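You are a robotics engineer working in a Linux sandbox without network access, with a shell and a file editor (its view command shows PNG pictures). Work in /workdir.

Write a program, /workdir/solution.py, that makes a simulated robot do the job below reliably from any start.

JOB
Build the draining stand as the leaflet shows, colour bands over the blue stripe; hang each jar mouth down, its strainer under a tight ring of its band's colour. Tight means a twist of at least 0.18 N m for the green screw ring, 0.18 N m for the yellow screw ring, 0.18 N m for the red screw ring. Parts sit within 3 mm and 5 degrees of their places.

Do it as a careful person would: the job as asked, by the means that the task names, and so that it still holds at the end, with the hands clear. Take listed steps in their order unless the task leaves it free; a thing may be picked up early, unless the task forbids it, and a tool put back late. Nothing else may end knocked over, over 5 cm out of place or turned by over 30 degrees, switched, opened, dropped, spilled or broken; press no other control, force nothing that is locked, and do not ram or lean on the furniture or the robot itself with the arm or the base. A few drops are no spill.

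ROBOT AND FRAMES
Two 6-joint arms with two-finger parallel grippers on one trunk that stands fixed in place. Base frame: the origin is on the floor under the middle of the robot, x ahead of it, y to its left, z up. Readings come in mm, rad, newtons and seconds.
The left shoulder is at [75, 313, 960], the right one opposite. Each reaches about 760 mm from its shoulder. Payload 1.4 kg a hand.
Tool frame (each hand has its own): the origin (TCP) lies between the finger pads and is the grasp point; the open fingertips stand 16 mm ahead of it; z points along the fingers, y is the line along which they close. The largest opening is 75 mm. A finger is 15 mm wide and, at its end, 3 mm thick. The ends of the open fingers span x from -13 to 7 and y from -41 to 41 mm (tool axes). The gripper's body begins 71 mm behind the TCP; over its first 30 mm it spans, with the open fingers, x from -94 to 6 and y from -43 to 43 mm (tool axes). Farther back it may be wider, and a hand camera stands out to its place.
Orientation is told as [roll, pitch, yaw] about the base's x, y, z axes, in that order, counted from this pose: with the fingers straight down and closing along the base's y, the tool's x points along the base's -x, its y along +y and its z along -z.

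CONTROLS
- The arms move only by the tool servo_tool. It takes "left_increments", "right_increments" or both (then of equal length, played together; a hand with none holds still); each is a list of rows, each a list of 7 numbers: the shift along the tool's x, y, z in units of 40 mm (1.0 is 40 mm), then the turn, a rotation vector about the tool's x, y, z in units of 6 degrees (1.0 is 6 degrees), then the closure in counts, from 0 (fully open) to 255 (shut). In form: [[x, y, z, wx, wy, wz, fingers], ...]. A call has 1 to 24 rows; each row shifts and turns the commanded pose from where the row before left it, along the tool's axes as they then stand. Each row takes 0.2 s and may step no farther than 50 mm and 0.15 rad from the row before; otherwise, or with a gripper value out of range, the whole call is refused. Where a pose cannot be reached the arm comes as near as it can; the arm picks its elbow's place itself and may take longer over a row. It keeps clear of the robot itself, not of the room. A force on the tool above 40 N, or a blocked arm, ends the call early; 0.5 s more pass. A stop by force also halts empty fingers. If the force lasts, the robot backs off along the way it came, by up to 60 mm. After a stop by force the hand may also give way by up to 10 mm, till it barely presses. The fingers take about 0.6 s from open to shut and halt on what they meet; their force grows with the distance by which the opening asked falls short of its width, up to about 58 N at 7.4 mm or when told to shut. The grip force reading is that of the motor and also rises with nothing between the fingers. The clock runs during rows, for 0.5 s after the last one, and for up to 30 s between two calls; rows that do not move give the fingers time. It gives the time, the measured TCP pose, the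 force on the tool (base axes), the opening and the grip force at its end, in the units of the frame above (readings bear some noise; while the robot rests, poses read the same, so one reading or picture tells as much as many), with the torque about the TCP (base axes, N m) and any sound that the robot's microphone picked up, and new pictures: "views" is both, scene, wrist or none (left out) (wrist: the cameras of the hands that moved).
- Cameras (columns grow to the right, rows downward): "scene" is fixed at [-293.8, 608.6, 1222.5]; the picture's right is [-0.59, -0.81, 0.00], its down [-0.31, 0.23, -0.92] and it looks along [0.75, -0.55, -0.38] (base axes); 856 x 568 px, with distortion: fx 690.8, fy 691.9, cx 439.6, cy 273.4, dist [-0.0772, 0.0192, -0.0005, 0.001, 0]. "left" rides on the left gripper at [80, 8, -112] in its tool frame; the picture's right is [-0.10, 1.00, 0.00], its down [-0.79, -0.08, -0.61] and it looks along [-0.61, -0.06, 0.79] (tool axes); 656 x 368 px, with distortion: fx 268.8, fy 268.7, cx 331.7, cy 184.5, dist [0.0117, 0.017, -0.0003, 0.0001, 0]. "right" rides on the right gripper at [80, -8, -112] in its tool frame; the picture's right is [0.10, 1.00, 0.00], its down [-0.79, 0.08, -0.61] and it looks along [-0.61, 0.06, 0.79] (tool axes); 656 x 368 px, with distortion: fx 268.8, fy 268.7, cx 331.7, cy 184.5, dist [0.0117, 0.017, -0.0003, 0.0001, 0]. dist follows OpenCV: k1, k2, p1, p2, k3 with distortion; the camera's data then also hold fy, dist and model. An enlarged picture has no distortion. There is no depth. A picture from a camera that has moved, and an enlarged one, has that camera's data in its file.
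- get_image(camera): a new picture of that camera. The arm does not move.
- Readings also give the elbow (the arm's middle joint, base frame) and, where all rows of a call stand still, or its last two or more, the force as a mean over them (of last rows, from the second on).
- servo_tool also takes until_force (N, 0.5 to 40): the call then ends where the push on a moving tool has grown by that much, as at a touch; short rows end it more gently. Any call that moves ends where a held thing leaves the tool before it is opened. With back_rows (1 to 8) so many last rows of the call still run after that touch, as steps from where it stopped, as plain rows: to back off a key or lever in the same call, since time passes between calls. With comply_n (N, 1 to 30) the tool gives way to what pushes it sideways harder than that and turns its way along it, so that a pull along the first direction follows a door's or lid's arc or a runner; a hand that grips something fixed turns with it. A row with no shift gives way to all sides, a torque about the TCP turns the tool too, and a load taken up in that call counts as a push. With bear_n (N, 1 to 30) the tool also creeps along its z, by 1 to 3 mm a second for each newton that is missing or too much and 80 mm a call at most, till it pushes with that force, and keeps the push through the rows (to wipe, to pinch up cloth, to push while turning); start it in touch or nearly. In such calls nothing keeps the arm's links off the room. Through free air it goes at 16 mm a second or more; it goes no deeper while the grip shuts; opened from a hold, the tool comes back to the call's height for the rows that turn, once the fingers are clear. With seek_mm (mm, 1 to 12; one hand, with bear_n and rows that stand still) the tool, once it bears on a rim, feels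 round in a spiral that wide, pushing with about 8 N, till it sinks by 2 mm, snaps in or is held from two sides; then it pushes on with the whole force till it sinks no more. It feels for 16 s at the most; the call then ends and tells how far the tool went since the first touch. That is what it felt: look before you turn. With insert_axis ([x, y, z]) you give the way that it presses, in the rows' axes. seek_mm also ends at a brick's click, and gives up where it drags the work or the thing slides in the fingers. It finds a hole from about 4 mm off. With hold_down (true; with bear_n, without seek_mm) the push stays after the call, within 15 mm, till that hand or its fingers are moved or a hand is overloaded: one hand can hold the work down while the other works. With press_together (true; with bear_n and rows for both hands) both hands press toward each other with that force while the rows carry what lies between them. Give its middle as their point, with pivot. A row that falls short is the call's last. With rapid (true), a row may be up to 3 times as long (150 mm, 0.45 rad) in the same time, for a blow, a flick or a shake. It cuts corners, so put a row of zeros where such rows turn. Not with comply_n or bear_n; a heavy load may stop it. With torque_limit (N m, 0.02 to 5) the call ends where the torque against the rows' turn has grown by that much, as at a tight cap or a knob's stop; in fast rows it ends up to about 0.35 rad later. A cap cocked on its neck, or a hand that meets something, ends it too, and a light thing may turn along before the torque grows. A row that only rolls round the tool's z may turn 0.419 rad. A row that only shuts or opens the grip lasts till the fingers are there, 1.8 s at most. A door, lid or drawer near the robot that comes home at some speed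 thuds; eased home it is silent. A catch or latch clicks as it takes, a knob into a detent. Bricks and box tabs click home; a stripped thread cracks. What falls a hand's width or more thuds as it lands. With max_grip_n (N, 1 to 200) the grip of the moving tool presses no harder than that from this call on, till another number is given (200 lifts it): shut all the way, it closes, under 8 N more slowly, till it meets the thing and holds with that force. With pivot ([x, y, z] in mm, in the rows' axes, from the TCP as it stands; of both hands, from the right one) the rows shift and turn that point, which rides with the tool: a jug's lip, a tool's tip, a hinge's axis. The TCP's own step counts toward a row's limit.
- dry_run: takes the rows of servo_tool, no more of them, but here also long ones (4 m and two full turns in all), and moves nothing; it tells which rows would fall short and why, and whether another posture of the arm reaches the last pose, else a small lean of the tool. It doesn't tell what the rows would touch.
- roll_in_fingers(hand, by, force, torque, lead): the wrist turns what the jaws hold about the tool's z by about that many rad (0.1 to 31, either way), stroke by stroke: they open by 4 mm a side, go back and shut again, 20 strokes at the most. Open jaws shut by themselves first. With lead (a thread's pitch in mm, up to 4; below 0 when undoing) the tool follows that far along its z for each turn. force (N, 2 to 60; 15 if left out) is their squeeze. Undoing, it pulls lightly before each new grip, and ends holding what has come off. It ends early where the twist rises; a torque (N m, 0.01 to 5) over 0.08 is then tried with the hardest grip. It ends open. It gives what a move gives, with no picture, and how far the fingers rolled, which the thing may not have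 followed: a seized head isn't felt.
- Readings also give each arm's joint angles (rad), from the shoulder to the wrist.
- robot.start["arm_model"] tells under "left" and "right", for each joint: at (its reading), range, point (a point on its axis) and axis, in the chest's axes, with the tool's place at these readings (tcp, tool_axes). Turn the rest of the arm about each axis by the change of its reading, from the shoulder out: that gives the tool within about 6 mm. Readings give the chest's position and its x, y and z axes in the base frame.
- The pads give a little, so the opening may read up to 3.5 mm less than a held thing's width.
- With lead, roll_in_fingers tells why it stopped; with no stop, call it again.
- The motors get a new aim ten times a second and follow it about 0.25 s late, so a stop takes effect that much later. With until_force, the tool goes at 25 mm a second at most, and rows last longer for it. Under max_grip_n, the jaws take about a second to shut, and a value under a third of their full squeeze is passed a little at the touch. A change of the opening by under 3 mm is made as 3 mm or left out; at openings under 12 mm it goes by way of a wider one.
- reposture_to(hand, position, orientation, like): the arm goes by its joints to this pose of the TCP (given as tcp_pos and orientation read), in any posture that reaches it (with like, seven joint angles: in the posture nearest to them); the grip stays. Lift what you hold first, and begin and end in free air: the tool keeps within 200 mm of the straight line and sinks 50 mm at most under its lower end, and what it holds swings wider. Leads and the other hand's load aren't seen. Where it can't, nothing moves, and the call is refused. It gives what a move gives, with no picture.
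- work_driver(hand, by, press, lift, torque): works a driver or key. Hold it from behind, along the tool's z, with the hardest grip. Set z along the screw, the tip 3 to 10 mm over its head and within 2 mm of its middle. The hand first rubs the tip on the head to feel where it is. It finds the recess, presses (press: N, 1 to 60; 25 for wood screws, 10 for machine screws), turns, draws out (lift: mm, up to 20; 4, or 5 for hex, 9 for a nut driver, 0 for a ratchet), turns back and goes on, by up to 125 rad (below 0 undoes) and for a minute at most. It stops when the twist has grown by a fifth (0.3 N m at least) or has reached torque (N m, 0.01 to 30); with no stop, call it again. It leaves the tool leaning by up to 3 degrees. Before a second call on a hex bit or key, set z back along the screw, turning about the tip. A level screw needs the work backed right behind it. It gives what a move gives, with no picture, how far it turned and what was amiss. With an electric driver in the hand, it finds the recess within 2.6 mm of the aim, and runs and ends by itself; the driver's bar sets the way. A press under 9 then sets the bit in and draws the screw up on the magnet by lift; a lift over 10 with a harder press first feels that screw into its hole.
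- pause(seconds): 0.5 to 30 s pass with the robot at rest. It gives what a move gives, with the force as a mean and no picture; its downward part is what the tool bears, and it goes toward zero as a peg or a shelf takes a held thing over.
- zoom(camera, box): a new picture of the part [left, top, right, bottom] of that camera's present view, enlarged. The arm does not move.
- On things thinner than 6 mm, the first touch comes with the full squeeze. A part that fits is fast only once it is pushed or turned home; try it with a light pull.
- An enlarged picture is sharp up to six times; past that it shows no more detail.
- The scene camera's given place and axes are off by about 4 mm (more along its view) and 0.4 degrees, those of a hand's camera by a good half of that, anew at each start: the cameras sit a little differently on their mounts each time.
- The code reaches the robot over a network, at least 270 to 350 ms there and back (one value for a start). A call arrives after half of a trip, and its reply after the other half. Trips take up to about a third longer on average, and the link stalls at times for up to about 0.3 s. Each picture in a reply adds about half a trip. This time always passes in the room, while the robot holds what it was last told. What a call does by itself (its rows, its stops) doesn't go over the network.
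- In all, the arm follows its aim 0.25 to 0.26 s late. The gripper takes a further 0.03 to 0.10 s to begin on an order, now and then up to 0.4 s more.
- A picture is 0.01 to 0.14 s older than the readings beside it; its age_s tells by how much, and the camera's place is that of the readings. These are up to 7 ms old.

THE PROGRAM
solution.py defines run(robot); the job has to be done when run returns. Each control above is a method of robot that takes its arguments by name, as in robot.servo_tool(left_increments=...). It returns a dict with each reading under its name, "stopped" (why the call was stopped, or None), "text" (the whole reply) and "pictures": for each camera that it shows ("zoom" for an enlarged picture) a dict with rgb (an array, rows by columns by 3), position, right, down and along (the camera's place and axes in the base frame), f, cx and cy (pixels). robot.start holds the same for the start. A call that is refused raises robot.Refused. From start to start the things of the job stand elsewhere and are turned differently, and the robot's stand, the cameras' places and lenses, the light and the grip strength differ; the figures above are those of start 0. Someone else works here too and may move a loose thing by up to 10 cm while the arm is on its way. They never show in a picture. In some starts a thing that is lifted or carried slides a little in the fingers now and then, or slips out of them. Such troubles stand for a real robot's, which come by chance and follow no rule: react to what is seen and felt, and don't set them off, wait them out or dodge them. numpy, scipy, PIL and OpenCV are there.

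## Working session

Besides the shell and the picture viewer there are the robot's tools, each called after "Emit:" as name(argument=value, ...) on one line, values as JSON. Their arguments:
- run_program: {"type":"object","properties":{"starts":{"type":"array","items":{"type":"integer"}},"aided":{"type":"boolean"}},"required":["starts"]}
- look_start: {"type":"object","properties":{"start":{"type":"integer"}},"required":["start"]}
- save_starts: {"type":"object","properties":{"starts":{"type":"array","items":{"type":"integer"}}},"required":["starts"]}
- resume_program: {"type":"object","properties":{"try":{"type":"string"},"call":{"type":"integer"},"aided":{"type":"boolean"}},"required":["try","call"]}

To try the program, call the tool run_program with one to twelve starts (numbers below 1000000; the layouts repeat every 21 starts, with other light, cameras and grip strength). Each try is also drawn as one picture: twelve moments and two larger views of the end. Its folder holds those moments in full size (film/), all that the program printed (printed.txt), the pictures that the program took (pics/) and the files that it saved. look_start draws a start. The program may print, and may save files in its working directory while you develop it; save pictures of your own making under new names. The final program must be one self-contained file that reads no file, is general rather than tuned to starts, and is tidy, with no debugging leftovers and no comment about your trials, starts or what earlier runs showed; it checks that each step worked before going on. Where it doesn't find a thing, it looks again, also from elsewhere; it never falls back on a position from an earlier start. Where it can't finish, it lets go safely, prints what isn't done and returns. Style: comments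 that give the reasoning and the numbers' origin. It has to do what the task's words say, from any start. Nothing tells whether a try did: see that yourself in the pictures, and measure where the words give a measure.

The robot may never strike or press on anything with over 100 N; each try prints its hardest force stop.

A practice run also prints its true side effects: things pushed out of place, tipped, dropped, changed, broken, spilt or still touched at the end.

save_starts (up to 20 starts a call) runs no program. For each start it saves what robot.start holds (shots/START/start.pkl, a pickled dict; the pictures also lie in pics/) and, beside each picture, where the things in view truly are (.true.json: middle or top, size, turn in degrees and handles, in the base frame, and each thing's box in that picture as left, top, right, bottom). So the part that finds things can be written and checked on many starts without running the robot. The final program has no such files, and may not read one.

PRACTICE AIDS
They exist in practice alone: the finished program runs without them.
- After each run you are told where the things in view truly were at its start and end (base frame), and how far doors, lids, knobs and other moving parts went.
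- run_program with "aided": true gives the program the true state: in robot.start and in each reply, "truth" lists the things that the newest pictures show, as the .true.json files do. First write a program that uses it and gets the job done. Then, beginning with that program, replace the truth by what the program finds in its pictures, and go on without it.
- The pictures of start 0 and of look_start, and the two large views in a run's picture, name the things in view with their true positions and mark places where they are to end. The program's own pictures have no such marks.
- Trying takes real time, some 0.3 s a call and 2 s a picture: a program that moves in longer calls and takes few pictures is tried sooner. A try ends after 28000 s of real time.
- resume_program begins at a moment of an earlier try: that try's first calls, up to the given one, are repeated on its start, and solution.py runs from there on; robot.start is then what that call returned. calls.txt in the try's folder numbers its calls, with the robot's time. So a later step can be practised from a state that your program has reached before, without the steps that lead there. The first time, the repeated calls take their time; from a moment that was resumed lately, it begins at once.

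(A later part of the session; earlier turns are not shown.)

```bash
cd /workdir/dev; cat src/70_finding.py devrun.py ed.py lg.py
```

```text
# ----------------------------------------------------------------------------------------------------------------
# Finding things. All views vote on where a colour lies over the table; the thing's cross-section is slid over
# these votes, and the best guesses are then fitted to the pictures' edges.
# ----------------------------------------------------------------------------------------------------------------

WHOLE_TABLE = ((170, -700), (930, 760))  # what lies beyond, neither arm can reach
LOOKS = {"board": "blue", "leaflet": "white", "cloth": "white", "dish": "white", "bar": "wood", "leg": "wood",
         "jar": "jade", "strainer": "steel"}
LEVEL, LOOSE = spread(20, 0.2, 0.1, 20), spread(20, 12, 25, 25)  # lying flat on a known top, or anyhow
VIEW_DOUBT = spread(0.7, 0.7, 0.3, 0.3)  # what a single view may be off by


def ground(things, points):
    """Height of the table, board or dish floor under the points."""
    height = np.full(np.shape(points)[:-1], TABLE)
    for thing in things:
        if thing.kind in ("board", "dish"):
            inside = (np.abs((points[..., :2] - thing.pose[:2, 3]) @ thing.pose[:2, :2]) < thing.shape.corners.max(0)[:2])
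            height = np.where(inside.all(-1), TABLE + (BOARD if thing.kind == "board" else DISH_FLOOR), height)
    return height


def votes(views, colour, points, screens=()):
    """The share of the views that see the colour at each point, other than on the screens. Near views count most."""
    yes, seen = 0, 0.05
    for view in views:
        pixels = view.project(points)
        weight = view.within(pixels) * np.minimum(1, 400 / norm(points - view.camera[:3, 3])) ** 2
        yes, seen = yes + weight * view.sample(pixels, colour, screens), seen + weight * view.sample(pixels, "lit")
    return (yes / seen).astype(np.float32)


def table_top(views):
    """The table's outline: the least rectangle round all that shows its colour."""
    xs, ys = np.arange(100, 1150, 8.0), np.arange(-900, 1000, 8.0)
    points = np.stack(np.broadcast_arrays(xs[:, None], ys, TABLE), -1)
    bare = np.maximum(votes(views, "table", points), votes(views, "blue", points + BOARD * UP)) > 0.6
    _, labels, stats, _ = cv2.connectedComponentsWithStats(cv2.morphologyEx(bare.astype(np.uint8), cv2.MORPH_OPEN,
                                                                            np.ones((4, 4))))
    bare &= (labels > 0) & (stats[labels, cv2.CC_STAT_AREA] > 300)
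    corners = cv2.boxPoints(cv2.minAreaRect(points[bare][:, :2].astype(np.float32)))
    return Convex([(x, y, z) for x, y in corners for z in (-1e4, 1e4)])


def lookalikes(colour, things):
    """Those of the things on the table that could be mistaken for one of this colour."""
    colours = set(colour.replace("steel", "steel white").split())
    return [thing for thing in things if thing.colour and not thing.holder and colours & set(thing.colour.split())]


def guesses(kind, colour, views, table, things, area, count, rests=None):
    """Up to count poses for each way of lying, as (score, pose), best first."""
    shape = SHAPES[kind]
    cell = np.clip(shape.radius / 12, 3, 10)
    border = shape.radius + 4 * cell
    xs, ys = (np.arange(a - border, b + border, cell) for a, b in zip(*area))
    flat = np.stack(np.broadcast_arrays(xs[:, None], ys, 0.0), -1)
    floor = ground([] if kind in ("board", "dish", "leaflet") else things, flat)
    on_table = table.distance(flat) < (-30 if colour == "steel" else 0)  # the grey floor beyond the edge is much like steel
    steps = cell * np.arange(-int(border / cell), int(border / cell) + 1)
    screens = lookalikes(colour, things)
    found = []
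    for rest in rests or shape.rests:
        level = flat + (floor + rest.level)[..., None] * UP
        share = votes(views, colour, level, screens) * on_table
        patch = np.stack(np.broadcast_arrays(steps[:, None], steps, rest.level), -1)
        spins = np.arange(0, rest.period + 1e-6, max(4 * DEG, 1.5 * cell / shape.radius))
        scores = []
        for spin in spins:
            section = local(turn(2, spin) @ rest.pose, patch)
            inside = np.any([body.distance(section) < 0.2 for body in shape.coloured], 0).astype(np.float32)
            rim = cv2.dilate(inside, cv2.getStructuringElement(cv2.MORPH_ELLIPSE, (7, 7))) - inside
            scores.append(cv2.filter2D(share, -1, inside / inside.sum() - 0.7 * rim / rim.sum()))
        score, best_spin = np.max(scores, 0), spins[np.argmax(scores, 0)]
        score[((flat[..., :2] < area[0]) | (flat[..., :2] > area[1])).any(-1) | ~on_table] = 0
        for other in things:
            if other.holder is None:
                score[other.distance(level) < 2] = 0
        for _ in range(count):
            at = np.unravel_index(score.argmax(), score.shape)
            if score[at] > 0.1:
                found.append((score[at], pose(flat[at] + floor[at] * UP) @ turn(2, best_spin[at]) @ rest.pose))
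            score[norm(flat - flat[at]) < 0.9 * shape.radius] = 0
    return sorted(found, key=lambda guess: -guess[0])


def refine(thing, views, others, uncertainty, rounds):
    """Fits one thing to the views, which stay as they are."""
    start, seen = thing.pose, []
    for seen in searches(views, [thing], others, rounds):
        for share in (1 / 2, 1 / 3):
            H = np.diag(uncertainty ** -2.0)
            pull = -H @ difference(start, thing.pose)
            for sighting in seen:
                (H6, pull6), axes = sighting.equations(share, VIEW_DOUBT), sighting.axes()
                H, pull = H + axes.T @ H6 @ axes, pull + axes.T @ pull6
            thing.pose = nudged(thing.pose, np.linalg.solve(H, pull))
    return seen


def sweep(thing, views, others, uncertainty):
    """Tries thousands of poses round the thing's, and keeps the one whose edges, all together, lie on the sharpest
    steps. Edge by edge, a fit would slip onto a neighbouring one, as on the dish's narrow rim."""
    seen = [sighting.steps(uncertainty) for sighting in sightings(views, [thing], others)]
    if seen:
        sharpness, rows = (np.vstack(part) for part in zip(*seen))
        last, best, random = sharpness.shape[1] - 1, np.zeros(6), np.random.default_rng(0)
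        for share in (1, 0.6, 0.35, 0.2, 0.1):
            changes = best + share * uncertainty * random.normal(size=(1000, 6))
            places = np.clip((changes @ rows.T + last / 2).round().astype(int), 0, last)
            score = cv2.GaussianBlur(sharpness, (9, 1), 1.5 * share)[np.arange(len(rows)), places].mean(1)
            best = changes[(score - 0.004 * norm(changes / uncertainty) ** 2).argmax()]
        thing.pose = nudged(thing.pose, best)


class Fix:
    """Where one view by itself puts a thing. It takes a sighting's place in the joint estimate."""

    def __init__(self, sighting, others, uncertainty):
        self.view, self.thing, self.axes = sighting.view, sighting.thing, sighting.axes
        trial, others = self.thing.copy(), [other for other in others if other is not self.thing]
        sweep(trial, [self.view], others, uncertainty)
        self.seen = refine(trial, [self.view], others, uncertainty, [(1, False), (0.6, False)])
        self.sureness = sum((seen.equations(1 / 3, MODEL_DOUBT)[0] for seen in self.seen), np.zeros((6, 6)))
        self.pose = inverse(self.view.camera) @ trial.seen_from(self.view)

    def equations(self, *_):
        """A fix that is more than five times its own error from what all else says counts less and less."""
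        miss = difference(self.thing.seen_from(self.view), self.view.camera @ self.pose)
        H = self.sureness / (1 + miss @ self.sureness @ miss / 25)
        return H, H @ miss


def agreement(seen):
    """How well the pictures bear a pose out, from 0 to 1: half by the colour along its outline, half by its edges."""
    contrast = np.concatenate([np.zeros(3)] + [s.contrast() for s in seen])
    hits = np.concatenate([np.zeros(3)] + [s.misses() < s.reach / 2.5 for s in seen])
    return (contrast.mean() + hits.mean()) / 2


def best_views(thing, views, others, count):
    """The views that show the most of the thing from the nearest."""
    seen = sightings(views, [thing], others)
    worth = [len(s.edges) * np.median(norm(s.locate()[3])) for s in seen]
    return [seen[i].view for i in np.argsort(worth)[::-1][:count]]


def laid_flat(thing, things):
    """The thing's pose set exactly on the top under it, if it lies nearly so; else None."""
    floor = ground([other for other in things if other is not thing], thing.pose[:3, 3])
    for rest in thing.shape.rests:
        up = thing.pose[:3, :3] @ rest.pose[2, :3]
        if thing.shape.round and rest.period:
            up = unit(UP - thing.pose[:3, 2] * thing.pose[2, 2])
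        rise = floor + rest.pose[2, 3] - thing.pose[2, 3]
        if angle_between(up, UP) < 5 * DEG and abs(rise) < 2.5:
            return nudged(thing.pose, np.r_[0, 0, rise, cross(up, UP)])
    return None


def fit_guess(kind, colour, T, views, things):
    """The ways to fit a guess to the views, as (agreement, thing)."""
    shape = SHAPES[kind]
    reach = max(10, shape.radius / 5)
    rounds = [(reach, True), (reach, True), (reach / 2, True), (reach / 3, True), (3, False), (1.5, False)]
    usual = abs(T[2, 2] - 1) < 1e-6
    near = best_views(Thing(kind, T, colour), views, things, 6)
    # A cross-section hardly tells a lying part's two ends apart, nor a board's length from its width.
    spins = (0, 90) if kind == "board" else (0, 180) if abs(T[2, 2]) < 0.5 else (0,)
    fits = []
    for spin in spins:
        thing = Thing(kind, nudged(T, np.r_[0, 0, 0, 0, 0, spin * DEG]), colour)
        merit = agreement(refine(thing, near, things, LEVEL, rounds))
        # The usual way of lying wins a close call, and lying flat wins over leaning on something.
        fits.append((merit + 0.05 * usual, thing))
        if shape.round and merit > 0.12:
            thing = Thing(kind, thing.pose, colour)
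            merit = agreement(refine(thing, near, things, LOOSE, rounds[:2] + rounds))
            fits.append((merit + 0.05 * usual - 0.06, thing))
    return fits


def find(kind, colour, views, table, things, area=WHOLE_TABLE, count=1, rests=None):
    """Up to count things of a kind that are not among the known ones, as (agreement, thing), best first."""
    options = guesses(kind, colour, views, table, things, area, count + 1, rests)
    if kind == "cloth":  # it has no edges to fit
        return [(1.0, Thing(kind, T, colour)) for _, T in options[:1]]
    fits = [fit for score, T in options if score > 0.4 * options[:count][-1][0]
            for fit in fit_guess(kind, colour, T, views, things)]
    found, taken = [], lookalikes(colour, things)
    for merit, thing in sorted(fits, key=lambda fit: -fit[0]):
        if all(other.distance(thing.pose[:3, 3]) > 0 and norm(other.pose[:3, 3] - thing.pose[:3, 3]) > 28 for other in taken):
            found.append((merit, thing))
            taken.append(thing)
    return found[:count]


def uncertainty_of(thing, things):
    """Sets a thing exactly on the top under it if it lies nearly so, and tells how sure its pose then is."""
    flat = laid_flat(thing, things)
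    if flat is None:
        return spread(5, 3, 6, 6)
    thing.pose = flat
    return spread(5, 0.15, 0.05, 5)


PARTS = [("board", None, 2), ("dish", None, 1), ("bar", None, 1), *[("ring", colour, 1) for colour in BANDS],
         ("leg", None, 2), ("leaflet", None, 1), ("cloth", None, 1), ("jar", None, 3), ("strainer", None, 3)]
# The agreement that a true find passes and a chance one doesn't: from nearby, and from as far as the survey looks.
FOUND, SURE = 0.38, 0.5


def first_estimate(arms, views):
    """Calibrates both arms and finds all the parts, from views that are still some degrees off."""
    table, rough = table_top(views), Estimate(arms)
    for kind, colour, _ in PARTS:
        if kind in ("dish", "bar", "board", "ring"):
            colour = colour or LOOKS[kind]
            options = guesses(kind, colour, views, table, [], WHOLE_TABLE, 1, SHAPES[kind].rests[:1])
            if options:
                rough.add(Thing(kind, options[0][1], colour), spread(25, 6 if kind in ("bar", "ring") else 0.1, 0.1, 10))
    rough.adjust(views, searches(views, rough.things, rough.things, [(r, True) for r in (60, 45, 34, 25, 18, 13, 10, 7, 5, 4)]))
    for _ in range(2):
        table, estimate = table_top(views), Estimate(arms)
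        add_missing(estimate, views, table, PARTS[:7])
        rounds = [(10, True), (7, True), (5, True), (4, False), (2.5, False), (1.5, False)]
        estimate.adjust(views, searches(views, estimate.things, estimate.things, rounds))
    add_missing(estimate, views, table, PARTS)
    estimate.adjust(views, searches(views, estimate.things, estimate.things, [(3, False), (2, False), (1.5, False)]))
    return estimate, table


def add_missing(estimate, views, table, parts):
    for kind, colour, count in parts:
        colour = colour or LOOKS[kind]
        missing = count - sum(thing.colour == colour for thing in estimate.all(kind))
        rests = SHAPES[kind].rests[:None if SHAPES[kind].round else 1]  # legs and bar come in their holders
        for merit, thing in find(kind, colour, views, table, estimate.things, WHOLE_TABLE, missing, rests) if missing else ():
            thing.merit = merit
            if merit > (SURE if thing.shape.round else FOUND):
                estimate.add(thing, uncertainty_of(thing, estimate.things))


def face_stripe(dish, views):
    """Turns the dish's frame so that its stripe, a dark patch 60 mm long on one outer wall, lies toward -y."""
    evidence = 0
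    for side, view in itertools.product((-1, 1), views):
        wall = carry(dish.pose, np.array([(x, side * 54.0, 7) for x in (-20, 0, 20, -60, -45, 45, 60)]))
        pixels, toward = view.project(wall), unit(view.camera[:3, 3] - wall[1])
        if side * dish.pose[:3, 1] @ toward > 0.3 and view.within(pixels).all() and not view.hands_hide(wall).any():
            brightness = tints(view.sample(pixels[None]))[0, :, 0]
            evidence -= side * np.clip(np.median(brightness[3:]) - np.median(brightness[:3]) - 0.3, -0.2, 0.6)
    if evidence < 0:
        dish.pose = dish.pose @ turn(2, np.pi)


def read_bands(bar, views):
    """Turns the bar's frame so that its bands lie toward -y, and tells the place of each colour's hole along it."""
    patch = np.c_[tuple(grid((-7, 0, 7), (-35.5, -33), (BAR_HALF,)))]
    points = np.stack([patch + x * X for x in HOLES])
    readings = []
    for T in (bar.pose, bar.pose @ turn(2, np.pi)):
        shares = {colour: votes(views, colour, carry(T, points)).mean(-1) for colour in BANDS}
        for order in itertools.permutations(BANDS):
            readings.append((sum(shares[colour][i] for i, colour in enumerate(order)), T, order))
    _, bar.pose, order = max(readings, key=lambda reading: reading[0])
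    return dict(zip(order, HOLES))
"""development harness: counts calls, traces fits, compares with the truth, saves checkpoints"""
import lib
from lib import *
import pickle,time,sys,traceback
KINDS={'drip dish':'dish','holed bar':'bar','stand leg':'leg','sprouting jar':'jar','mesh strainer':'strainer','draining stand parts board':'board','draining stand leaflet':'leaflet','napkin':'cloth'}
SS=np.array([1,1,1,1/DEG,1/DEG,1/DEG])
class Abort(BaseException): pass
LIMIT=[1900,85*60]
class Spy:
    def __init__(s,robot,n=0): s.t0=time.time(); s.r=robot; s.n=n; s.start=robot.start; s.Refused=robot.Refused; s.truth=robot.start.get('truth',[]); s.t=0; s.log=open('trace.txt','w',buffering=1)
    def __getattr__(s,k):
        f=getattr(s.r,k)
        def g(**kw):
            if s.n>LIMIT[0] or time.time()-s.t0>LIMIT[1]: raise Abort
            r=f(**kw); s.n+=1
            if r.get('truth'): s.truth=r['truth']
            s.t=r.get('time',s.t)
            o={a:b for a,b in kw.items() if 'increments' not in a}
            for h in HANDS:
                if h+'_increments' in kw or kw.get('hand')==h:
                    R=np.array(kw.get(h+'_increments',[[0]*7]))
                    s.log.write('%d %.0fs %s %s rows %d sum %s grip %d -> p %s w %.1f f %s t %s %s\n'%(s.n,s.t,k,h[0],len(R),(R[:,:6].sum(0)*[40,40,40,6,6,6]).round(1),R[-1,6],r[h+'_tcp_pos'],r[h+'_grip_width'],r.get(h+'_mean force',r[h+'_ft_force']),r[h+'_torque'],o or ''))
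            if r.get('stopped') or 'sound' in r or 'short' in r.get('text',''): 
                m=[l for l in r['text'].split('\n') if not l.startswith(('left','right','chest','time','truth'))]; s.log.write('   !! %s\n'%m); open('say.txt','a').write('   !! %d %s\n'%(s.n,m))
            return r
        return g
def overlay(v,things,others):
    im=v.image.copy()
    for s in sightings([v],things,others):
        for q,sd in zip(s.locate()[1],s.side): cv2.circle(im,tuple((q*16).astype(int)),16,(255,0,255) if sd else (0,255,255),-1,cv2.LINE_AA,4)
    return im
def say(w,*a):
    t='[%d %.0fs] '%(w.robot.n,w.robot.t)+' '.join(map(str,a)); w.robot.log.write('# '+t+'\n')
    with open('say.txt','a') as f: f.write(t+'\n')
def fixes(seen):
    o=''
    for f in seen:
        for s in f.seen:
            m=difference(f.thing.seen_from(f.view),f.view.camera@f.pose); u=unit(f.thing.seen_from(f.view)[:3,3]-f.view.camera[:3,3])
            o+='%s:%s %d %.0f%% (%.1f %.1f c%.0f) '%(f.view.stance.arm.hand[0],f.thing.kind[:4],len(s.edges),100*(s.misses()<s.reach/2.5).mean(),norm(cross(m[:3],u)),m[:3]@u,m@f.sureness@m)
    return o
def trace(w,what,*a):
    if what=='recognise':
        thing,trial,merit,views=a; say(w,'recognise',thing.kind,'held' if thing.holder else thing.pose[:3,3].round(),'merit %.2f'%merit,(difference(thing.pose,trial.pose)*SS).round(1))
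        for v in views: cv2.imwrite('r%04d%s%s.jpg'%(w.robot.n,thing.kind[:3],v.stance.arm.hand[0]),overlay(v,[trial],w.besides(thing))[...,::-1])
        keep(w,'r%04d%s'%(w.robot.n,thing.kind[:3]),views,[thing])
    elif what=='measure':
        things,seen,views=a
        say(w,'measure',fixes(seen),'wob',*[(v.stance.wobble*SS).round(1) for v in views])
        for v in views: cv2.imwrite('m%04d%s.jpg'%(w.robot.n,v.stance.arm.hand[0]),overlay(v,things,w.things)[...,::-1])
        keep(w,'m%04d'%w.robot.n,views,things)
    elif what=='seek':
        kind,hint,at,fits,views=a
        say(w,'seek',kind,'%.2f'%hint,at.round(),[(round(float(m),2),p.round()) for m,p in fits])
        for i,v in enumerate(views[-2:]): cv2.imwrite('s%04d%s%d.jpg'%(w.robot.n,kind[:3],i),v.image[...,::-1])
        keep(w,'s%04d%s'%(w.robot.n,kind[:3]),views[-4:],w.things)
    else: say(w,what,*a)
KEEP=True
def keep(w,name,views,things):
    if KEEP:
        maps=[v.maps for v in views]
        for v in views: v.maps={}
        pickle.dump((views,things,w.estimate,w.table),open(name+'.pkl','wb'))
        for v,m in zip(views,maps): v.maps=m
_note=lib.Body.note
def note(w,reply):
    _note(w,reply)
_play=lib.Body.play
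def play(w,aims,**o):
    r=_play(w,aims,**o)
    with open('lag.txt','a') as f:
        for a in aims: f.write(' '.join(map(str,[w.robot.n,HANDS.index(a.hand),*a.aim,*a.angles,*a.force,*a.torque]))+'\n')
    return r
lib.Body.play=play
lib.Handler.trace=trace
def save(w,name):
    d={k:v for k,v in w.__dict__.items() if k not in('robot','reply')}; d['n']=w.robot.n
    pickle.dump(d,open('state_%s.pkl'%name,'wb')); say(w,'saved',name)
def restore(cls,robot,path):
    d=pickle.load(open(path,'rb')); w=cls.__new__(cls); w.robot=Spy(robot,d.pop('n')); w.__dict__.update(d); w.reply=robot.start
    return w
def truth(w,*kinds):
    return [(t['name'][:14],t['centre'],t.get('yaw'),t.get('tilt')) for t in w.robot.truth if any(k in t['name'] for k in kinds)]

def wrap(cls,name,state=False):
    f=getattr(cls,name)
    def g(w,*a,**k):
        say(w,'>>',name,*[getattr(x,'hand',None) or getattr(x,'kind',None) or (x if isinstance(x,(str,Exception)) else '') for x in a])
        if state: save(w,'%04d_%s'%(w.robot.n,name))
        try: return f(w,*a,**k)
        except Exception as e:
            if not getattr(e,'told',0):
                e.told=1; say(w,'XX',name,repr(e)); w.robot.log.write(traceback.format_exc())
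            raise
    g.__name__=name; setattr(cls,name,g)
for n in ('clear_site','hang_jar','inspect','finish','cap_jar','look_closer','start_thread'): wrap(lib.Job,n,n in('hang_jar','clear_site','inspect'))
for n in ('recover','find_again','hunt'): wrap(lib.Searcher,n)
for n in ('put','pick','draw_in','stow','hand_over','withdraw'): wrap(lib.Handler,n)
_fe=lib.Job.take_stock
def take_stock(w):
    v=_fe(w); say(w,'stock',[(t.kind[:4],t.colour[:3] if t.colour else '',t.pose[:3,3].round().astype(int).tolist()) for t in w.things if t.kind in GRIPS or t.kind=='dish'],w.holes); return v
lib.Job.take_stock=take_stock
def main(robot):
    w=Job(Spy(robot)); t0=time.process_time()
    try: undone=w.work()
    except Abort:
        say(w,'ABORT'); print('ABORT',w.robot.n); return
    except Exception:
        say(w,'CRASH',traceback.format_exc()); print(traceback.format_exc()[-600:]); return
    say(w,'END',undone,'cpu %.0f'%(time.process_time()-t0)); print('END',undone,w.robot.n,'calls')
    verdict(w,robot)
def verdict(w,robot):
    tr=robot.get_image(camera='scene').get('truth')
    if not tr: return
    pickle.dump(tr,open('end_truth.pkl','wb'))
    bar=[t for t in tr if t['name']=='holed bar']; dish=[t for t in tr if t['name']=='drip dish']
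    if bar and dish:
        F=pose(dish[0]['centre'][:2]+[0])@turn(2,dish[0]['yaw']*DEG)
        say(w,'VERDICT',[(t['name'].split()[-1 if 'ring' not in t['name'] else 0],local(F,np.array(t['centre'])).round(1).tolist(),t['tilt']) for t in tr if t['name'].split()[-1] in('bar','leg','jar','strainer','ring')])
def wake(robot,path,n):
    views,things,est,table=pickle.load(open(path,'rb'))
    w=Job.__new__(Job); w.robot=Spy(robot,n); w.reply=robot.start; w.arms=est.arms; w.estimate=est; w.table=table
    w.random=np.random.default_rng(0); w.tight=set(); w.holes={}; w.screwer=None
    return w,things
def sub(f,a,b,c=1):
    s=open('/workdir/dev/src/'+f).read(); assert a in s,(f,a); open('/workdir/dev/src/'+f,'w').write(s.replace(a,b,c))
def between(f,a,b,new):
    s=open('/workdir/dev/src/'+f).read(); i=s.index(a); j=s.index(b,i) if b else len(s); open('/workdir/dev/src/'+f,'w').write(s[:i]+new+s[j:])
import sys,re
run,a,b=sys.argv[1],int(sys.argv[2]),int(sys.argv[3]); full=len(sys.argv)>4
for l in open(f'/workdir/runs/{run}/'+('trace.txt' if full else 'say.txt')):
    m=re.match(r'(?:# )?\s*(?:!! )?\[?(\d+) ',l)
    if m and a<=int(m.group(1)) <=b and not re.search(r'\] (saved|measure|off)' if not full else r'\] (saved|measure)',l): print(l.rstrip().replace('servo_tool ','').replace('recognise','rec')[:170])
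```

```bash
cd /workdir/dev; cat src/50_pictures.py src/60_estimate.py
```

```text
# ----------------------------------------------------------------------------------------------------------------
# Pictures.
# ----------------------------------------------------------------------------------------------------------------


def ramp(value, zero, one):
    return np.clip((value - zero) / (one - zero), 0, 1)


def tints(rgb):
    """Brightness, warmth (red over blue) and greenness, as logarithms, so that shade changes only the first."""
    r, g, b = np.moveaxis(np.log(rgb.astype(np.float32) + 4), -1, 0)
    return np.stack([np.maximum(np.maximum(r, g), b), r - b, g - (r + b) / 2], -1)


def white_of(pictures):
    """A camera's tints for white, from the brightest nearly colourless pixels: dish, leaflet and walls."""
    t = np.vstack([tints(cv2.resize(p["rgb"], None, fx=0.25, fy=0.25, interpolation=cv2.INTER_AREA)).reshape(-1, 3)
                   for p in pictures])
    t = t[(np.abs(t[:, 1] - 0.07) < 0.27) & (np.abs(t[:, 2]) < 0.12)]
    return np.median(t[t[:, 0] > np.percentile(t[:, 0], 85)], 0)


# How well a pixel fits each colour, from its brightness v, warmth w and greenness g against white. The limits lie
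# half way between the materials: (w, g) is about (0.45, 0.05) for the table, (0.8, 0.16) for the wooden parts,
# (-0.23, 0.04) for the boards, (-0.1, 0.11) for the jars and (-0.05, -0.01) for the strainers' steel.
COLOURS = {
    "lit": lambda v, w, g: np.maximum(ramp(v, -1.6, -1.25), ramp(np.hypot(w, 2 * g), 0.5, 0.8) * ramp(v, -2.2, -1.8)),
    "table": lambda v, w, g: ramp(w, 0.18, 0.28) * ramp(w, 0.72, 0.62) * ramp(np.abs(g - 0.05), 0.07, 0.045),
    "blue": lambda v, w, g: ramp(w, -0.08, -0.16) * ramp(g, 0.085, 0.06),
    "white": lambda v, w, g: ramp(np.abs(w - 0.03), 0.19, 0.1) * ramp(np.abs(g), 0.065, 0.035) * ramp(v, -1.1, -0.7),
    "steel": lambda v, w, g: ramp(np.abs(w + 0.02), 0.15, 0.09) * ramp(g, 0.028, 0.008) * ramp(g, -0.08, -0.05),
    "jade": lambda v, w, g: ramp(g - 0.2 * np.maximum(w, 0), 0.05, 0.08) * ramp(w, 0.35, 0.25) * ramp(g, 0.3, 0.22),
    "wood": lambda v, w, g: ramp(w, 0.5, 0.68) * ramp(g, 0.085, 0.125) * ramp(g - 0.27 * w, 0.03, -0.02),
    "green": lambda v, w, g: ramp(g - 0.25 * np.maximum(w, 0), 0.22, 0.4) * ramp(w, 0.6, 0.4),
    "yellow": lambda v, w, g: ramp(w, 0.6, 0.9) * ramp(g - 0.25 * w, 0.0, 0.07),
    "red": lambda v, w, g: ramp(g, -0.1, -0.3),
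}


class View:
    """One picture, with both arms as they stood when it was taken."""

    def __init__(self, picture, hand, stances):
        self.stances, self.stance = stances, stances[hand]
        self.other = stances[HANDS[1 - HANDS.index(hand)]]
        self.image = cv2.GaussianBlur(picture["rgb"], (0, 0), 0.7)
        self.size = np.array(self.image.shape[1::-1])
        self.focal = np.array([picture["f"], picture.get("fy", picture["f"])])
        self.centre = np.array([picture["cx"], picture["cy"]])
        self.lens = picture.get("dist", np.zeros(5))
        self.maps = {}

    @property
    def camera(self):
        return self.stance.camera

    def project(self, points):
        p = local(self.camera, points)
        x, y = np.moveaxis(p[..., :2] / np.maximum(p[..., 2:], 1), -1, 0)
        k1, k2, p1, p2 = self.lens[:4]
        r2 = np.minimum(x * x + y * y, 4)
        k = 1 + k1 * r2 + k2 * r2 * r2
        return np.stack([x * k + 2 * p1 * x * y + p2 * (r2 + 2 * x * x),
                         y * k + 2 * p2 * x * y + p1 * (r2 + 2 * y * y)], -1) * self.focal + self.centre

    def within(self, pixels, border=3):
        return ((pixels > border) & (pixels < self.size - 1 - border)).all(-1)

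    def colour(self, name):
        """How well each pixel fits a colour, or any of several, as in "green jade"."""
        if name not in self.maps:
            t = tints(cv2.GaussianBlur(self.image, (0, 0), 0.7)) - self.stance.arm.white.astype(np.float32)
            v, w, g = np.moveaxis(t, -1, 0)
            shade = 1 - 0.35 * np.clip(v, -1.5, 0)  # the cameras' tone curve makes colours stronger in the shade
            fit = np.max([COLOURS[one](v, w / shade, g / shade) for one in name.split()], 0)
            self.maps[name] = (fit * (self.past_hands() if name == "lit" else self.colour("lit"))).astype(np.uint8)
        return self.maps[name]

    def past_hands(self):
        """A mask that is 255 where neither hand nor arm covers the picture."""
        mask = np.full(self.image.shape[:2], 255, np.uint8)
        for body in self.stance.own_hand.bodies:
            self.blank(mask, carry(self.stance.tool, body.corners))
        centres, radii = self.other.balls
        depths = local(self.camera, centres)[:, 2]
        for pixel, depth, radius in zip(self.project(centres), depths, radii):
            if depth > 60 and np.abs(pixel).max() < 1e4:
                cv2.circle(mask, pixel.astype(int).tolist(), int(self.focal[0] * (radius + 2) / depth), 0, -1)
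        return mask

    def blank(self, mask, corners):
        if local(self.camera, corners)[:, 2].min() > -60:
            pixels = np.clip(self.project(corners), -1e4, 1e4)
            cv2.fillConvexPoly(mask, cv2.convexHull(pixels.astype(np.int32)), 0)

    def sample(self, pixels, colour=None, screens=()):
        """The picture, or how well it fits a colour (0 to 1), at an array of pixels. Where one of the screens shows,
        no colour fits."""
        source = self.image if colour is None else self.colour(colour)
        for screen in screens:
            source = source.copy()
            self.blank(source, carry(screen.pose, screen.shape.corners))
        values = cv2.remap(source, pixels.astype(np.float32), None, cv2.INTER_LINEAR, borderMode=cv2.BORDER_REPLICATE)
        return values / np.float32(1 if colour is None else 255)

    def hands_hide(self, points):
        eye = self.camera[:3, 3]
        tool = self.stance.tool
        return self.stance.own_hand.hides(local(tool, eye), local(tool, points), 0.1) | behind(self.other.balls, eye, points)


def behind(balls, eye, points):
    centres, radii = balls
    length = norm(points - eye)[:, None]
    along = (points - eye) / length @ (centres - eye).T
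    aside = norm(centres - eye) ** 2 - along ** 2
    return ((aside < (radii + 3) ** 2) & (along > 0) & (along < length + 5)).any(1)


class Thing:
    """A thing on the table or in a hand. Its pose is told in the base frame, or in the tool's frame of its holder."""

    def __init__(self, kind, T, colour=None, holder=None):
        self.kind, self.pose, self.colour, self.holder = kind, T, colour, holder
        self.base = None  # the dish or jar that it has been fitted to, and that takes it along

    @property
    def shape(self):
        return SHAPES[self.kind]

    def copy(self):
        return Thing(self.kind, self.pose, self.colour, self.holder)

    def seen_from(self, view):
        return self.pose if self.holder is None else view.stances[self.holder.hand].tool @ self.pose

    def place(self):
        return self.pose if self.holder is None else self.holder.tool() @ self.pose

    def distance(self, points):
        return self.shape.distance(local(self.place(), points))


def hidden_by(things, view, points):
    """Which points lie behind one of the things or behind a hand."""
    eye = view.camera[:3, 3]
    hidden = view.hands_hide(points)
    length = norm(points - eye)
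    rays = (points - eye) / length[:, None]
    for thing in things:
        T = thing.seen_from(view)
        along = np.clip(rays @ (T[:3, 3] - eye), 0, length)
        near = ~hidden & (norm(eye + along[:, None] * rays - T[:3, 3]) < thing.shape.radius)
        if near.any():
            hidden[near] = thing.shape.hides(local(T, eye), local(T, points[near]), 1.5)
    return hidden


class Sighting:
    """The edges of one thing that one view should show, and where it does show them."""

    def __init__(self, view, thing, others):
        self.view, self.thing = view, thing
        T = thing.seen_from(view)
        eye = local(T, view.camera[:3, 3])
        edges = thing.shape.outline(eye)
        edges = edges[view.within(view.project(carry(T, edges[:, :3])))]
        # A point is on the outline where the sight line just beside it misses the thing; that tells its inner side.
        self.side = np.zeros(len(edges))
        if len(edges):
            points = edges[:, :3]
            beside = unit(cross(points - eye, edges[:, 3:])) * 1.2
            hits = [np.any([body.hides(eye, 2 * (points + k * beside) - eye, 0) for body in thing.shape.coloured], 0)
                    for k in (1, -1)]
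            keep = ~hidden_by([other for other in others if other is not thing], view, carry(T, points))
            for body in thing.shape.opaque:
                keep &= ~body.hides(eye, points, 0.8)
            edges, self.side = edges[keep], (1.0 * hits[0] - hits[1])[keep]
        self.edges = edges
        self.weight = np.zeros(len(edges))

    def locate(self):
        """The points in the base frame and in the picture, and the picture's direction across each edge."""
        T = self.thing.seen_from(self.view)
        points, along = carry(T, self.edges[:, :3]), self.edges[:, 3:] @ T[:3, :3].T
        beside = unit(cross(points - self.view.camera[:3, 3], along))
        pixels, ahead, across = self.view.project(np.stack([points, points + 0.1 * along, points + 0.1 * beside]))
        tangent = unit(ahead - pixels)
        normal = np.c_[-tangent[:, 1], tangent[:, 0]]
        scale = 10 * ((across - pixels) * normal).sum(1)
        return points, pixels, normal * np.sign(scale)[:, None], beside * np.abs(scale)[:, None]

    def axes(self):
        """Turns a change of the thing's pose, which for a held thing is told in the tool's axes, into the base's."""
        holder = self.thing.holder
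        return np.kron(np.eye(2), self.view.stances[holder.hand].tool[:3, :3] if holder else np.eye(3))

    def search(self, reach, by_colour):
        """Looks up to reach mm across each edge: for where the thing's colour ends, or else for any sharp step."""
        _, pixels, normal, slope = self.locate()
        self.reach = reach = max(3.0 if by_colour else 2.0, reach * np.median(norm(slope)))
        step = max(0.5, reach / 12)
        offsets = np.arange(-reach - 2 * step, reach + 2.1 * step, step)
        track = pixels[:, None] + normal[:, None] * offsets[:, None]
        if by_colour:
            fit = self.view.sample(track, self.thing.colour) - 0.5 * self.view.sample(track, "lit")
            gain = np.cumsum(fit * -self.side[:, None], 1)
            gain -= 0.02 * np.abs(offsets) / step
            best = np.clip(gain.argmax(1), 1, len(offsets) - 2)
            rows = np.arange(len(best))
            clear = np.minimum(gain[rows, best] - gain[rows, np.maximum(best - 3, 0)],
                               gain[rows, best] - gain[rows, np.minimum(best + 3, len(offsets) - 1)])
            found, self.weight = offsets[best] + step / 2, ramp(clear, 0.15, 0.6) * np.abs(self.side)
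        else:
            tangent = np.c_[-normal[:, 1], normal[:, 0]][:, None]
            profile = sum(self.view.sample(track + k * tangent) for k in (-1.5, 0, 1.5)) / 3
            slope = norm(profile[:, 2:] - profile[:, :-2]) / (2 * step)
            left, middle, right = slope[:, :-2], slope[:, 1:-1], slope[:, 2:]
            merit = ((middle >= left) & (middle >= right)) * np.sqrt(middle) * np.exp(-(offsets[2:-2] / reach) ** 2)
            at = np.arange(len(merit)), merit.argmax(1)
            bend = np.minimum(left[at] - 2 * middle[at] + right[at], -1e-6)
            found = offsets[2:-2][at[1]] + step * np.clip(0.5 * (left[at] - right[at]) / bend, -0.5, 0.5)
            self.weight = ramp(middle[at], 2.5, 8) * (merit[at] > 0)
        self.targets = pixels + normal * found[:, None]

    def equations(self, share, doubt):
        """Normal equations for a change of the thing's pose against the camera. Points that are off by more than
        this share of the reach count less and less; doubt is the error that all the points may have in common."""
        tolerance = share * self.reach
        points, pixels, normal, slope = self.locate()
        miss = ((self.targets - pixels) * normal).sum(1)
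        rows = np.c_[slope, cross(points - self.thing.seen_from(self.view)[:3, 3], slope)]
        weight = self.weight / (1 + (miss / tolerance) ** 2) ** 2 / (2 * tolerance) ** 2
        H = rows.T @ (rows * weight[:, None])
        # Distance shows only in the apparent size, and the model's size is true to some 0.3 mm.
        sight = np.r_[points.mean(0) - self.view.camera[:3, 3], 0, 0, 0] * 0.3 / self.thing.shape.radius
        damp = np.linalg.inv(np.eye(6) + H @ (np.diag(doubt ** 2) + np.outer(sight, sight)))
        return damp @ H, damp @ (rows.T @ (weight * miss))

    def steps(self, uncertainty, reach=30):
        """How sharply the picture changes at each of some places across each edge, and by how many of these places
        the edge shifts with a change of the thing's pose."""
        points, pixels, normal, slope = self.locate()
        rows = np.c_[slope, cross(points - self.thing.seen_from(self.view)[:3, 3], slope)] @ self.axes()
        step = max(0.8, np.median(norm(rows * uncertainty)) / 9)
        profile = self.view.sample(pixels[:, None] + normal[:, None] * step * np.arange(-reach - 1, reach + 2)[:, None])
        return np.sqrt(ramp(norm(profile[:, 2:] - profile[:, :-2]), 4, 90)).astype(np.float32), rows / step

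    def misses(self):
        _, pixels, normal, _ = self.locate()
        return np.where(self.weight > 0.3, np.abs(((self.targets - pixels) * normal).sum(1)), 99)

    def contrast(self):
        """For each point of the outline, how much more of the thing's colour lies just inside than just outside."""
        _, pixels, normal, slope = self.locate()
        inward = normal * (self.side * np.clip(2 * norm(slope), 2, 8))[:, None]
        track = np.stack([pixels + inward, pixels - inward], 1)
        colour, lit = self.view.sample(track, self.thing.colour), self.view.sample(track, "lit")
        return (colour[:, 0] - colour[:, 1])[(self.side != 0) & (lit[:, 0] > 0.5)]


# ----------------------------------------------------------------------------------------------------------------
# One joint estimate of both arms' errors and of all the things' poses, with its covariance.
# ----------------------------------------------------------------------------------------------------------------


def spread(shift, height, tilt, spin):
    """How uncertain a pose is: sideways and in height (mm), in tilt and about the upright (degrees)."""
    return np.array([shift, shift, height, tilt * DEG, tilt * DEG, spin * DEG])


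MODEL_DOUBT = spread(0.15, 0.15, 0.1, 0.1)  # a model's edges are no truer than this, however many are seen


def sightings(views, things, others):
    found = []
    for view, thing in itertools.product(views, things):
        centre = local(view.camera, thing.seen_from(view)[:3, 3])
        edge = np.abs(centre[:2] / max(centre[2], 1) * view.focal + view.centre - view.size / 2) - view.size / 2
        if centre[2] > 0 and edge.max() * centre[2] / view.focal[0] < 2 * thing.shape.radius:
            found.append(Sighting(view, thing, others))
    return [s for s in found if len(s.edges) >= 6]


def searches(views, things, others, rounds):
    """Looks for the things' edges again and again. Each round is (reach in mm, whether to go by colour)."""
    for number, (reach, by_colour) in enumerate(rounds):
        if number % 2 == 0:
            seen = sightings(views, things, others)
        for sighting in seen:
            sighting.search(reach, by_colour)
        yield seen


class Estimate:
    def __init__(self, arms):
        self.arms, self.things = arms, []
        self.covariance = np.diag(np.tile(ERROR_SPREAD, 2) ** 2)
        self.head_start = np.concatenate([arms[hand].errors - USUAL_ERRORS for hand in HANDS])

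    def block(self, owner):
        size = len(ERROR_SPREAD)
        if isinstance(owner, Arm):
            return HANDS.index(owner.hand) * size + np.arange(size)
        return 2 * size + 6 * self.things.index(owner) + np.arange(6)

    def all(self, kind):
        return [thing for thing in self.things if thing.kind == kind]

    def add(self, thing, uncertainty):
        """Takes a thing in, or starts afresh with one that has been moved."""
        if thing not in self.things:
            self.things.append(thing)
            self.covariance = np.pad(self.covariance, (0, 6))
        block = self.block(thing)
        self.covariance[block, :] = self.covariance[:, block] = 0
        self.loosen(thing, uncertainty)

    def loosen(self, owner, uncertainty):
        block = self.block(owner)
        self.covariance[block, block] += uncertainty ** 2

    def remove(self, thing):
        block = self.block(thing)
        self.covariance = np.delete(np.delete(self.covariance, block, 0), block, 1)
        self.things.remove(thing)

    def adjust(self, views, rounds):
        """Fits everything to what the views show. rounds yields, one after the other, lists of their sightings."""
        stances = list({id(s): s for view in views for s in view.stances.values()}.values())
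        kept = len(self.covariance)
        prior = np.zeros((kept + 6 * len(stances),) * 2)
        prior[:kept, :kept] = np.linalg.inv(self.covariance)
        prior[kept:, kept:] = np.diag(np.tile(WOBBLE_SPREAD, len(stances)) ** -2.0)
        offset = np.concatenate([np.zeros(kept)] + [s.wobble for s in stances])
        offset[:len(self.head_start)], self.head_start = self.head_start, ()
        columns = {id(s): np.r_[self.block(s.arm), kept + 6 * i + np.arange(6)] for i, s in enumerate(stances)}
        H = prior
        for stance in stances:
            stance.update()
        for seen in rounds:
            for share in (1 / 2, 1 / 3):
                H, pull = prior.copy(), -prior @ offset
                for sighting in seen:
                    slope = self.slope(sighting, columns, len(prior))
                    used = np.flatnonzero(slope.any(0))
                    H6, pull6 = sighting.equations(share, MODEL_DOUBT)
                    H[np.ix_(used, used)] += slope[:, used].T @ H6 @ slope[:, used]
                    pull[used] += slope[:, used].T @ pull6
                change = np.linalg.solve(H, pull)
                offset += change
                for arm in self.arms.values():
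                    arm.errors = arm.errors + change[self.block(arm)]
                for thing in self.things:
                    thing.pose = nudged(thing.pose, change[self.block(thing)])
                for stance in stances:
                    stance.wobble = offset[columns[id(stance)][-6:]]
                    stance.update()
        self.covariance = np.linalg.inv(H)[:kept, :kept]

    def slope(self, sighting, columns, size):
        """How the thing moves against the camera with each unknown."""
        view, thing = sighting.view, sighting.thing
        centre = thing.seen_from(view)[:3, 3]
        slope = np.zeros((6, size))
        slope[:, columns[id(view.stance)]] = -moved_to(centre - view.stance.camera[:3, 3]) @ view.stance.camera_slope
        slope[:, self.block(thing)] = sighting.axes()
        if thing.holder:
            stance = view.stances[thing.holder.hand]
            slope[:, columns[id(stance)]] += moved_to(centre - stance.tool[:3, 3]) @ stance.tool_slope
        slope[np.abs(slope) < 1e-7] = 0
        return slope
```

```bash
cd /workdir/runs/022_start0; cat printed.txt | cut -c1-170 | uniq -c | head -40; grep -n -A14 "XX.*steps farther" trace.txt | head -50 | cut -c1-200
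```

```text
      1 clear_site: there is no way to pass the jar on
      1 clear_site: the jar can't be put down from that grip
      2 hang_jar: the strainer has slid in the fingers
     12 hang_jar: row 1 steps farther than a row can; nothing moved
      2 hang_jar: the strainer is out of reach
      1 END ['the green jar (the strainer is out of reach)'] 1021 calls
891:# [868 1430s] XX draw_in Refused('row 1 steps farther than a row can; nothing moved')
892-Traceback (most recent call last):
893-  File "/workdir/dev/devrun.py", line 90, in g
894-    try: return f(w,*a,**k)
895-                ~^^^^^^^^^^
896-  File "/workdir/dev/src/90_handling.py", line 309, in draw_in
897-    self.move({arm: aims + lead_for(aims, -4 * UP)})
898-    ~~~~~~~~~^^^^^^^^^^^^^^^^^^^^^^^^^^^^^^^^^^^^^^^
899-  File "/workdir/dev/src/85_motion.py", line 53, in move
900-    stopped = self.play(aims)
901-  File "/workdir/dev/devrun.py", line 70, in play
902-    r=_play(w,aims,**o)
903-  File "/workdir/dev/src/85_motion.py", line 43, in play
904-    self.note(self.robot.servo_tool(**{arm.hand + "_increments": rows[arm][part].tolist() for arm in rows}, **options))
905-              ~~~~~~~~~~~~~~~~~~~~~^^^^^^^^^^^^^^^^^^^^^^^^^^^^^^^^^^^^^^^^^^^^^^^^^^^^^^^^^^^^^^^^^^^^^^^^^^^^^^^^^^^
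--
937:# [886 1457s] XX draw_in Refused('row 1 steps farther than a row can; nothing moved')
938-Traceback (most recent call last):
939-  File "/workdir/dev/devrun.py", line 90, in g
940-    try: return f(w,*a,**k)
941-                ~^^^^^^^^^^
942-  File "/workdir/dev/src/90_handling.py", line 309, in draw_in
943-    self.move({arm: aims + lead_for(aims, -4 * UP)})
944-    ~~~~~~~~~^^^^^^^^^^^^^^^^^^^^^^^^^^^^^^^^^^^^^^^
945-  File "/workdir/dev/src/85_motion.py", line 53, in move
946-    stopped = self.play(aims)
947-  File "/workdir/dev/devrun.py", line 70, in play
948-    r=_play(w,aims,**o)
949-  File "/workdir/dev/src/85_motion.py", line 43, in play
950-    self.note(self.robot.servo_tool(**{arm.hand + "_increments": rows[arm][part].tolist() for arm in rows}, **options))
951-              ~~~~~~~~~~~~~~~~~~~~~^^^^^^^^^^^^^^^^^^^^^^^^^^^^^^^^^^^^^^^^^^^^^^^^^^^^^^^^^^^^^^^^^^^^^^^^^^^^^^^^^^^
--
979:# [900 1479s] XX draw_in Refused('row 1 steps farther than a row can; nothing moved')
980-Traceback (most recent call last):
981-  File "/workdir/dev/devrun.py", line 90, in g
982-    try: return f(w,*a,**k)
983-                ~^^^^^^^^^^
984-  File "/workdir/dev/src/90_handling.py", line 309, in draw_in
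985-    self.move({arm: aims + lead_for(aims, -4 * UP)})
986-    ~~~~~~~~~^^^^^^^^^^^^^^^^^^^^^^^^^^^^^^^^^^^^^^^
987-  File "/workdir/dev/src/85_motion.py", line 53, in move
988-    stopped = self.play(aims)
989-  File "/workdir/dev/devrun.py", line 70, in play
990-    r=_play(w,aims,**o)
991-  File "/workdir/dev/src/85_motion.py", line 43, in play
992-    self.note(self.robot.servo_tool(**{arm.hand + "_increments": rows[arm][part].tolist() for arm in rows}, **options))
993-              ~~~~~~~~~~~~~~~~~~~~~^^^^^^^^^^^^^^^^^^^^^^^^^^^^^^^^^^^^^^^^^^^^^^^^^^^^^^^^^^^^^^^^^^^^^^^^^^^^^^^^^^^
--
1017:# [910 1496s] XX draw_in Refused('row 1 steps farther than a row can; nothing moved')
1018-Traceback (most recent call last):
```

```bash
cd /workdir/runs/022_start14; cat printed.txt | cut -c1-170 | uniq -c | head -40; grep -n "XX" say.txt | head -30 | cut -c1-160
```

```text
      1 build_stand: the way leads out of the arm's reach
      3 hang_jar: the jar isn't where it was
      1 hang_jar: stopped in row 19 (right hand): the held thing left the tool; the commanded pose is now the measured one
      1 hang_jar: no jar can be found
      7 inspect: the right arm finds no free path
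      7 hang_jar: the right arm finds no free path
      1 END ['the green jar (the right arm finds no free path)'] 1030 calls
50:[189 340s] XX put Mishap("the way leads out of the arm's reach")
229:[802 1248s] XX pick Lost("the jar isn't where it was")
240:[815 1277s] XX pick Lost("the jar isn't where it was")
251:[828 1307s] XX pick Lost("the jar isn't where it was")
266:[861 1366s] XX put Mishap('stopped in row 19 (right hand): the held thing left the tool; the commanded pose is now the measured one')
274:[959 1558s] XX cap_jar Missing('no jar can be found')
278:[966 1573s] XX inspect Mishap('the right arm finds no free path')
282:[972 1582s] XX inspect Mishap('the right arm finds no free path')
286:[978 1593s] XX inspect Mishap('the right arm finds no free path')
290:[984 1603s] XX inspect Mishap('the right arm finds no free path')
294:[990 1613s] XX inspect Mishap('the right arm finds no free path')
298:[996 1622s] XX inspect Mishap('the right arm finds no free path')
302:[1002 1632s] XX inspect Mishap('the right arm finds no free path')
312:[1005 1638s] XX hunt Mishap('the right arm finds no free path')
318:[1008 1644s] XX hunt Mishap('the right arm finds no free path')
324:[1011 1650s] XX hunt Mishap('the right arm finds no free path')
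330:[1014 1656s] XX hunt Mishap('the right arm finds no free path')
336:[1017 1662s] XX hunt Mishap('the right arm finds no free path')
342:[1020 1668s] XX hunt Mishap('the right arm finds no free path')
348:[1023 1675s] XX hunt Mishap('the right arm finds no free path')
```

```bash
cd /workdir/dev; python lg.py 022_start14 170 192 | tail -14; grep -A22 "XX put Mishap(\"the way" ../runs/022_start14/trace.txt | grep -v '\^' | cut -c1-150 | tail -14; echo; python lg.py 022_start14 780 980 | tail -62
```

```text
[186 336s] short 8.984725622240717
[189 340s] XX put Mishap("the way leads out of the arm's reach")
[189 340s] >> recover the way leads out of the arm's reach
    self.let_go(arm, goal.place(), FITTED if goal.hosts else spread(3, 0.15, 0.05, 3))
  File "/workdir/dev/src/90_handling.py", line 233, in let_go
    self.nudge(arm, (RISE - 12) * UP)
  File "/workdir/dev/src/85_motion.py", line 88, in nudge
    self.move({arm: self.line_to(arm, change, step)})
  File "/workdir/dev/src/85_motion.py", line 53, in move
    stopped = self.play(aims)
  File "/workdir/dev/devrun.py", line 70, in play
    r=_play(w,aims,**o)
  File "/workdir/dev/src/85_motion.py", line 38, in play
    raise Mishap("the way leads out of the arm's reach")
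lib.Mishap: the way leads out of the arm's reach
# [189 340s] >> recover the way leads out of the arm's reach
191 343s servo_tool l rows 1 sum [ 3.8  0.7  2.5 -0.3  0.3  0.2] grip 187 -> p [539.8, -77.9, 812.2] w 20.2 f [1.9, -1.2, -0.6] t [0.01, 0.02, -0.03] 

[788 1225s] short 1.076401423083098
[795 1232s] rec capped jar [543.  38. 847.] merit 0.54 [ 1.8  0.5  0.6  0.5  0.1 -0.2]
[798 1234s] placed [-1.2  0.6 -0.4 -0.3  0.   0.1]
[798 1234s] >> hang_jar green
[798 1234s] >> cap_jar green
[798 1234s] >> put jar
[798 1234s] ways inf 2.180115999120722
[798 1234s] >> pick right jar jar
[798 1234s] pick right jar 56.0 1.010174646257455 47.99999999999937
[802 1248s] rec jar [ 749. -340.  763.] merit 0.35 [-3.2 -1.9 -2.5  1.7  0.1  0.1]
[802 1248s] XX pick Lost("the jar isn't where it was")
[802 1248s] >> recover the jar isn't where it was
[812 1269s] rec jar [ 749. -340.  763.] merit 0.41 [-1.2 -0.1 -1.   0.   0.   0.3]
[812 1269s] >> hang_jar green
[812 1269s] >> cap_jar green
[812 1269s] >> put jar
[812 1269s] ways inf 2.162427321880044
[812 1269s] >> pick right jar jar
[812 1269s] pick right jar 56.0 0.974797291776099 48.0000011641963
[815 1277s] rec jar [ 747. -340.  763.] merit 0.32 [ 1.3 -0.7  0.1  0.  -0.  -0.2]
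[815 1277s] XX pick Lost("the jar isn't where it was")
[815 1277s] >> recover the jar isn't where it was
[825 1298s] rec jar [ 747. -340.  763.] merit 0.42 [-0.   0.3 -0.2 -0.  -0.   0.2]
[825 1298s] >> hang_jar green
[825 1298s] >> cap_jar green
[825 1298s] >> put jar
[825 1298s] ways inf 2.162427321880044
[825 1298s] >> pick right jar jar
[825 1298s] pick right jar 56.0 0.974797291776099 48.0000011641963
[828 1307s] rec jar [ 747. -340.  763.] merit 0.33 [ 1.   0.9 -0.1 -0.   0.  -0.3]
[828 1307s] XX pick Lost("the jar isn't where it was")
[828 1307s] >> recover the jar isn't where it was
[838 1326s] rec jar [ 747. -340.  763.] merit 0.46 [-0.9  1.6 -0.2  0.   0.   0. ]
[838 1326s] >> hang_jar green
[838 1326s] >> cap_jar green
[838 1326s] >> put jar
[838 1326s] ways inf 2.146691895519874
[838 1326s] >> pick right jar jar
[838 1326s] pick right jar 56.0 0.9433264390557583 48.00000345972629
[841 1334s] rec jar [ 746. -338.  763.] merit 0.44 [-0.9 -0.5 -1.2 -0.  -0.  -0.1]
[860 1360s] rec jar held merit 0.71 [-2.4 -0.5  3.2 -0.2  0.1 -0.2]
[860 1360s] >> put jar
   !! 861 ['heard: thud', 'stopped in row 19 (right hand): the held thing left the tool; the commanded pose is now the measured one']
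[861 1366s] XX put Mishap('stopped in row 19 (right hand): the held thing left the tool; the commanded pose is now the measured one')
[861 1366s] >> recover stopped in row 19 (right hand): the held thing left the tool; the commanded pose is now the measured one
[865 1371s] >> find_again jar
[865 1371s] >> hunt jar jade
[897 1432s] >> hang_jar green
[897 1432s] >> cap_jar green
[897 1432s] >> hunt jar jade
[959 1558s] XX cap_jar Missing('no jar can be found')
[959 1558s] >> recover no jar can be found
[962 1563s] >> inspect
[966 1573s] XX inspect Mishap('the right arm finds no free path')
[966 1573s] >> recover the right arm finds no free path
[969 1578s] >> inspect
[972 1582s] XX inspect Mishap('the right arm finds no free path')
[972 1582s] >> recover the right arm finds no free path
[975 1588s] >> inspect
[978 1593s] XX inspect Mishap('the right arm finds no free path')
[978 1593s] >> recover the right arm finds no free path
```

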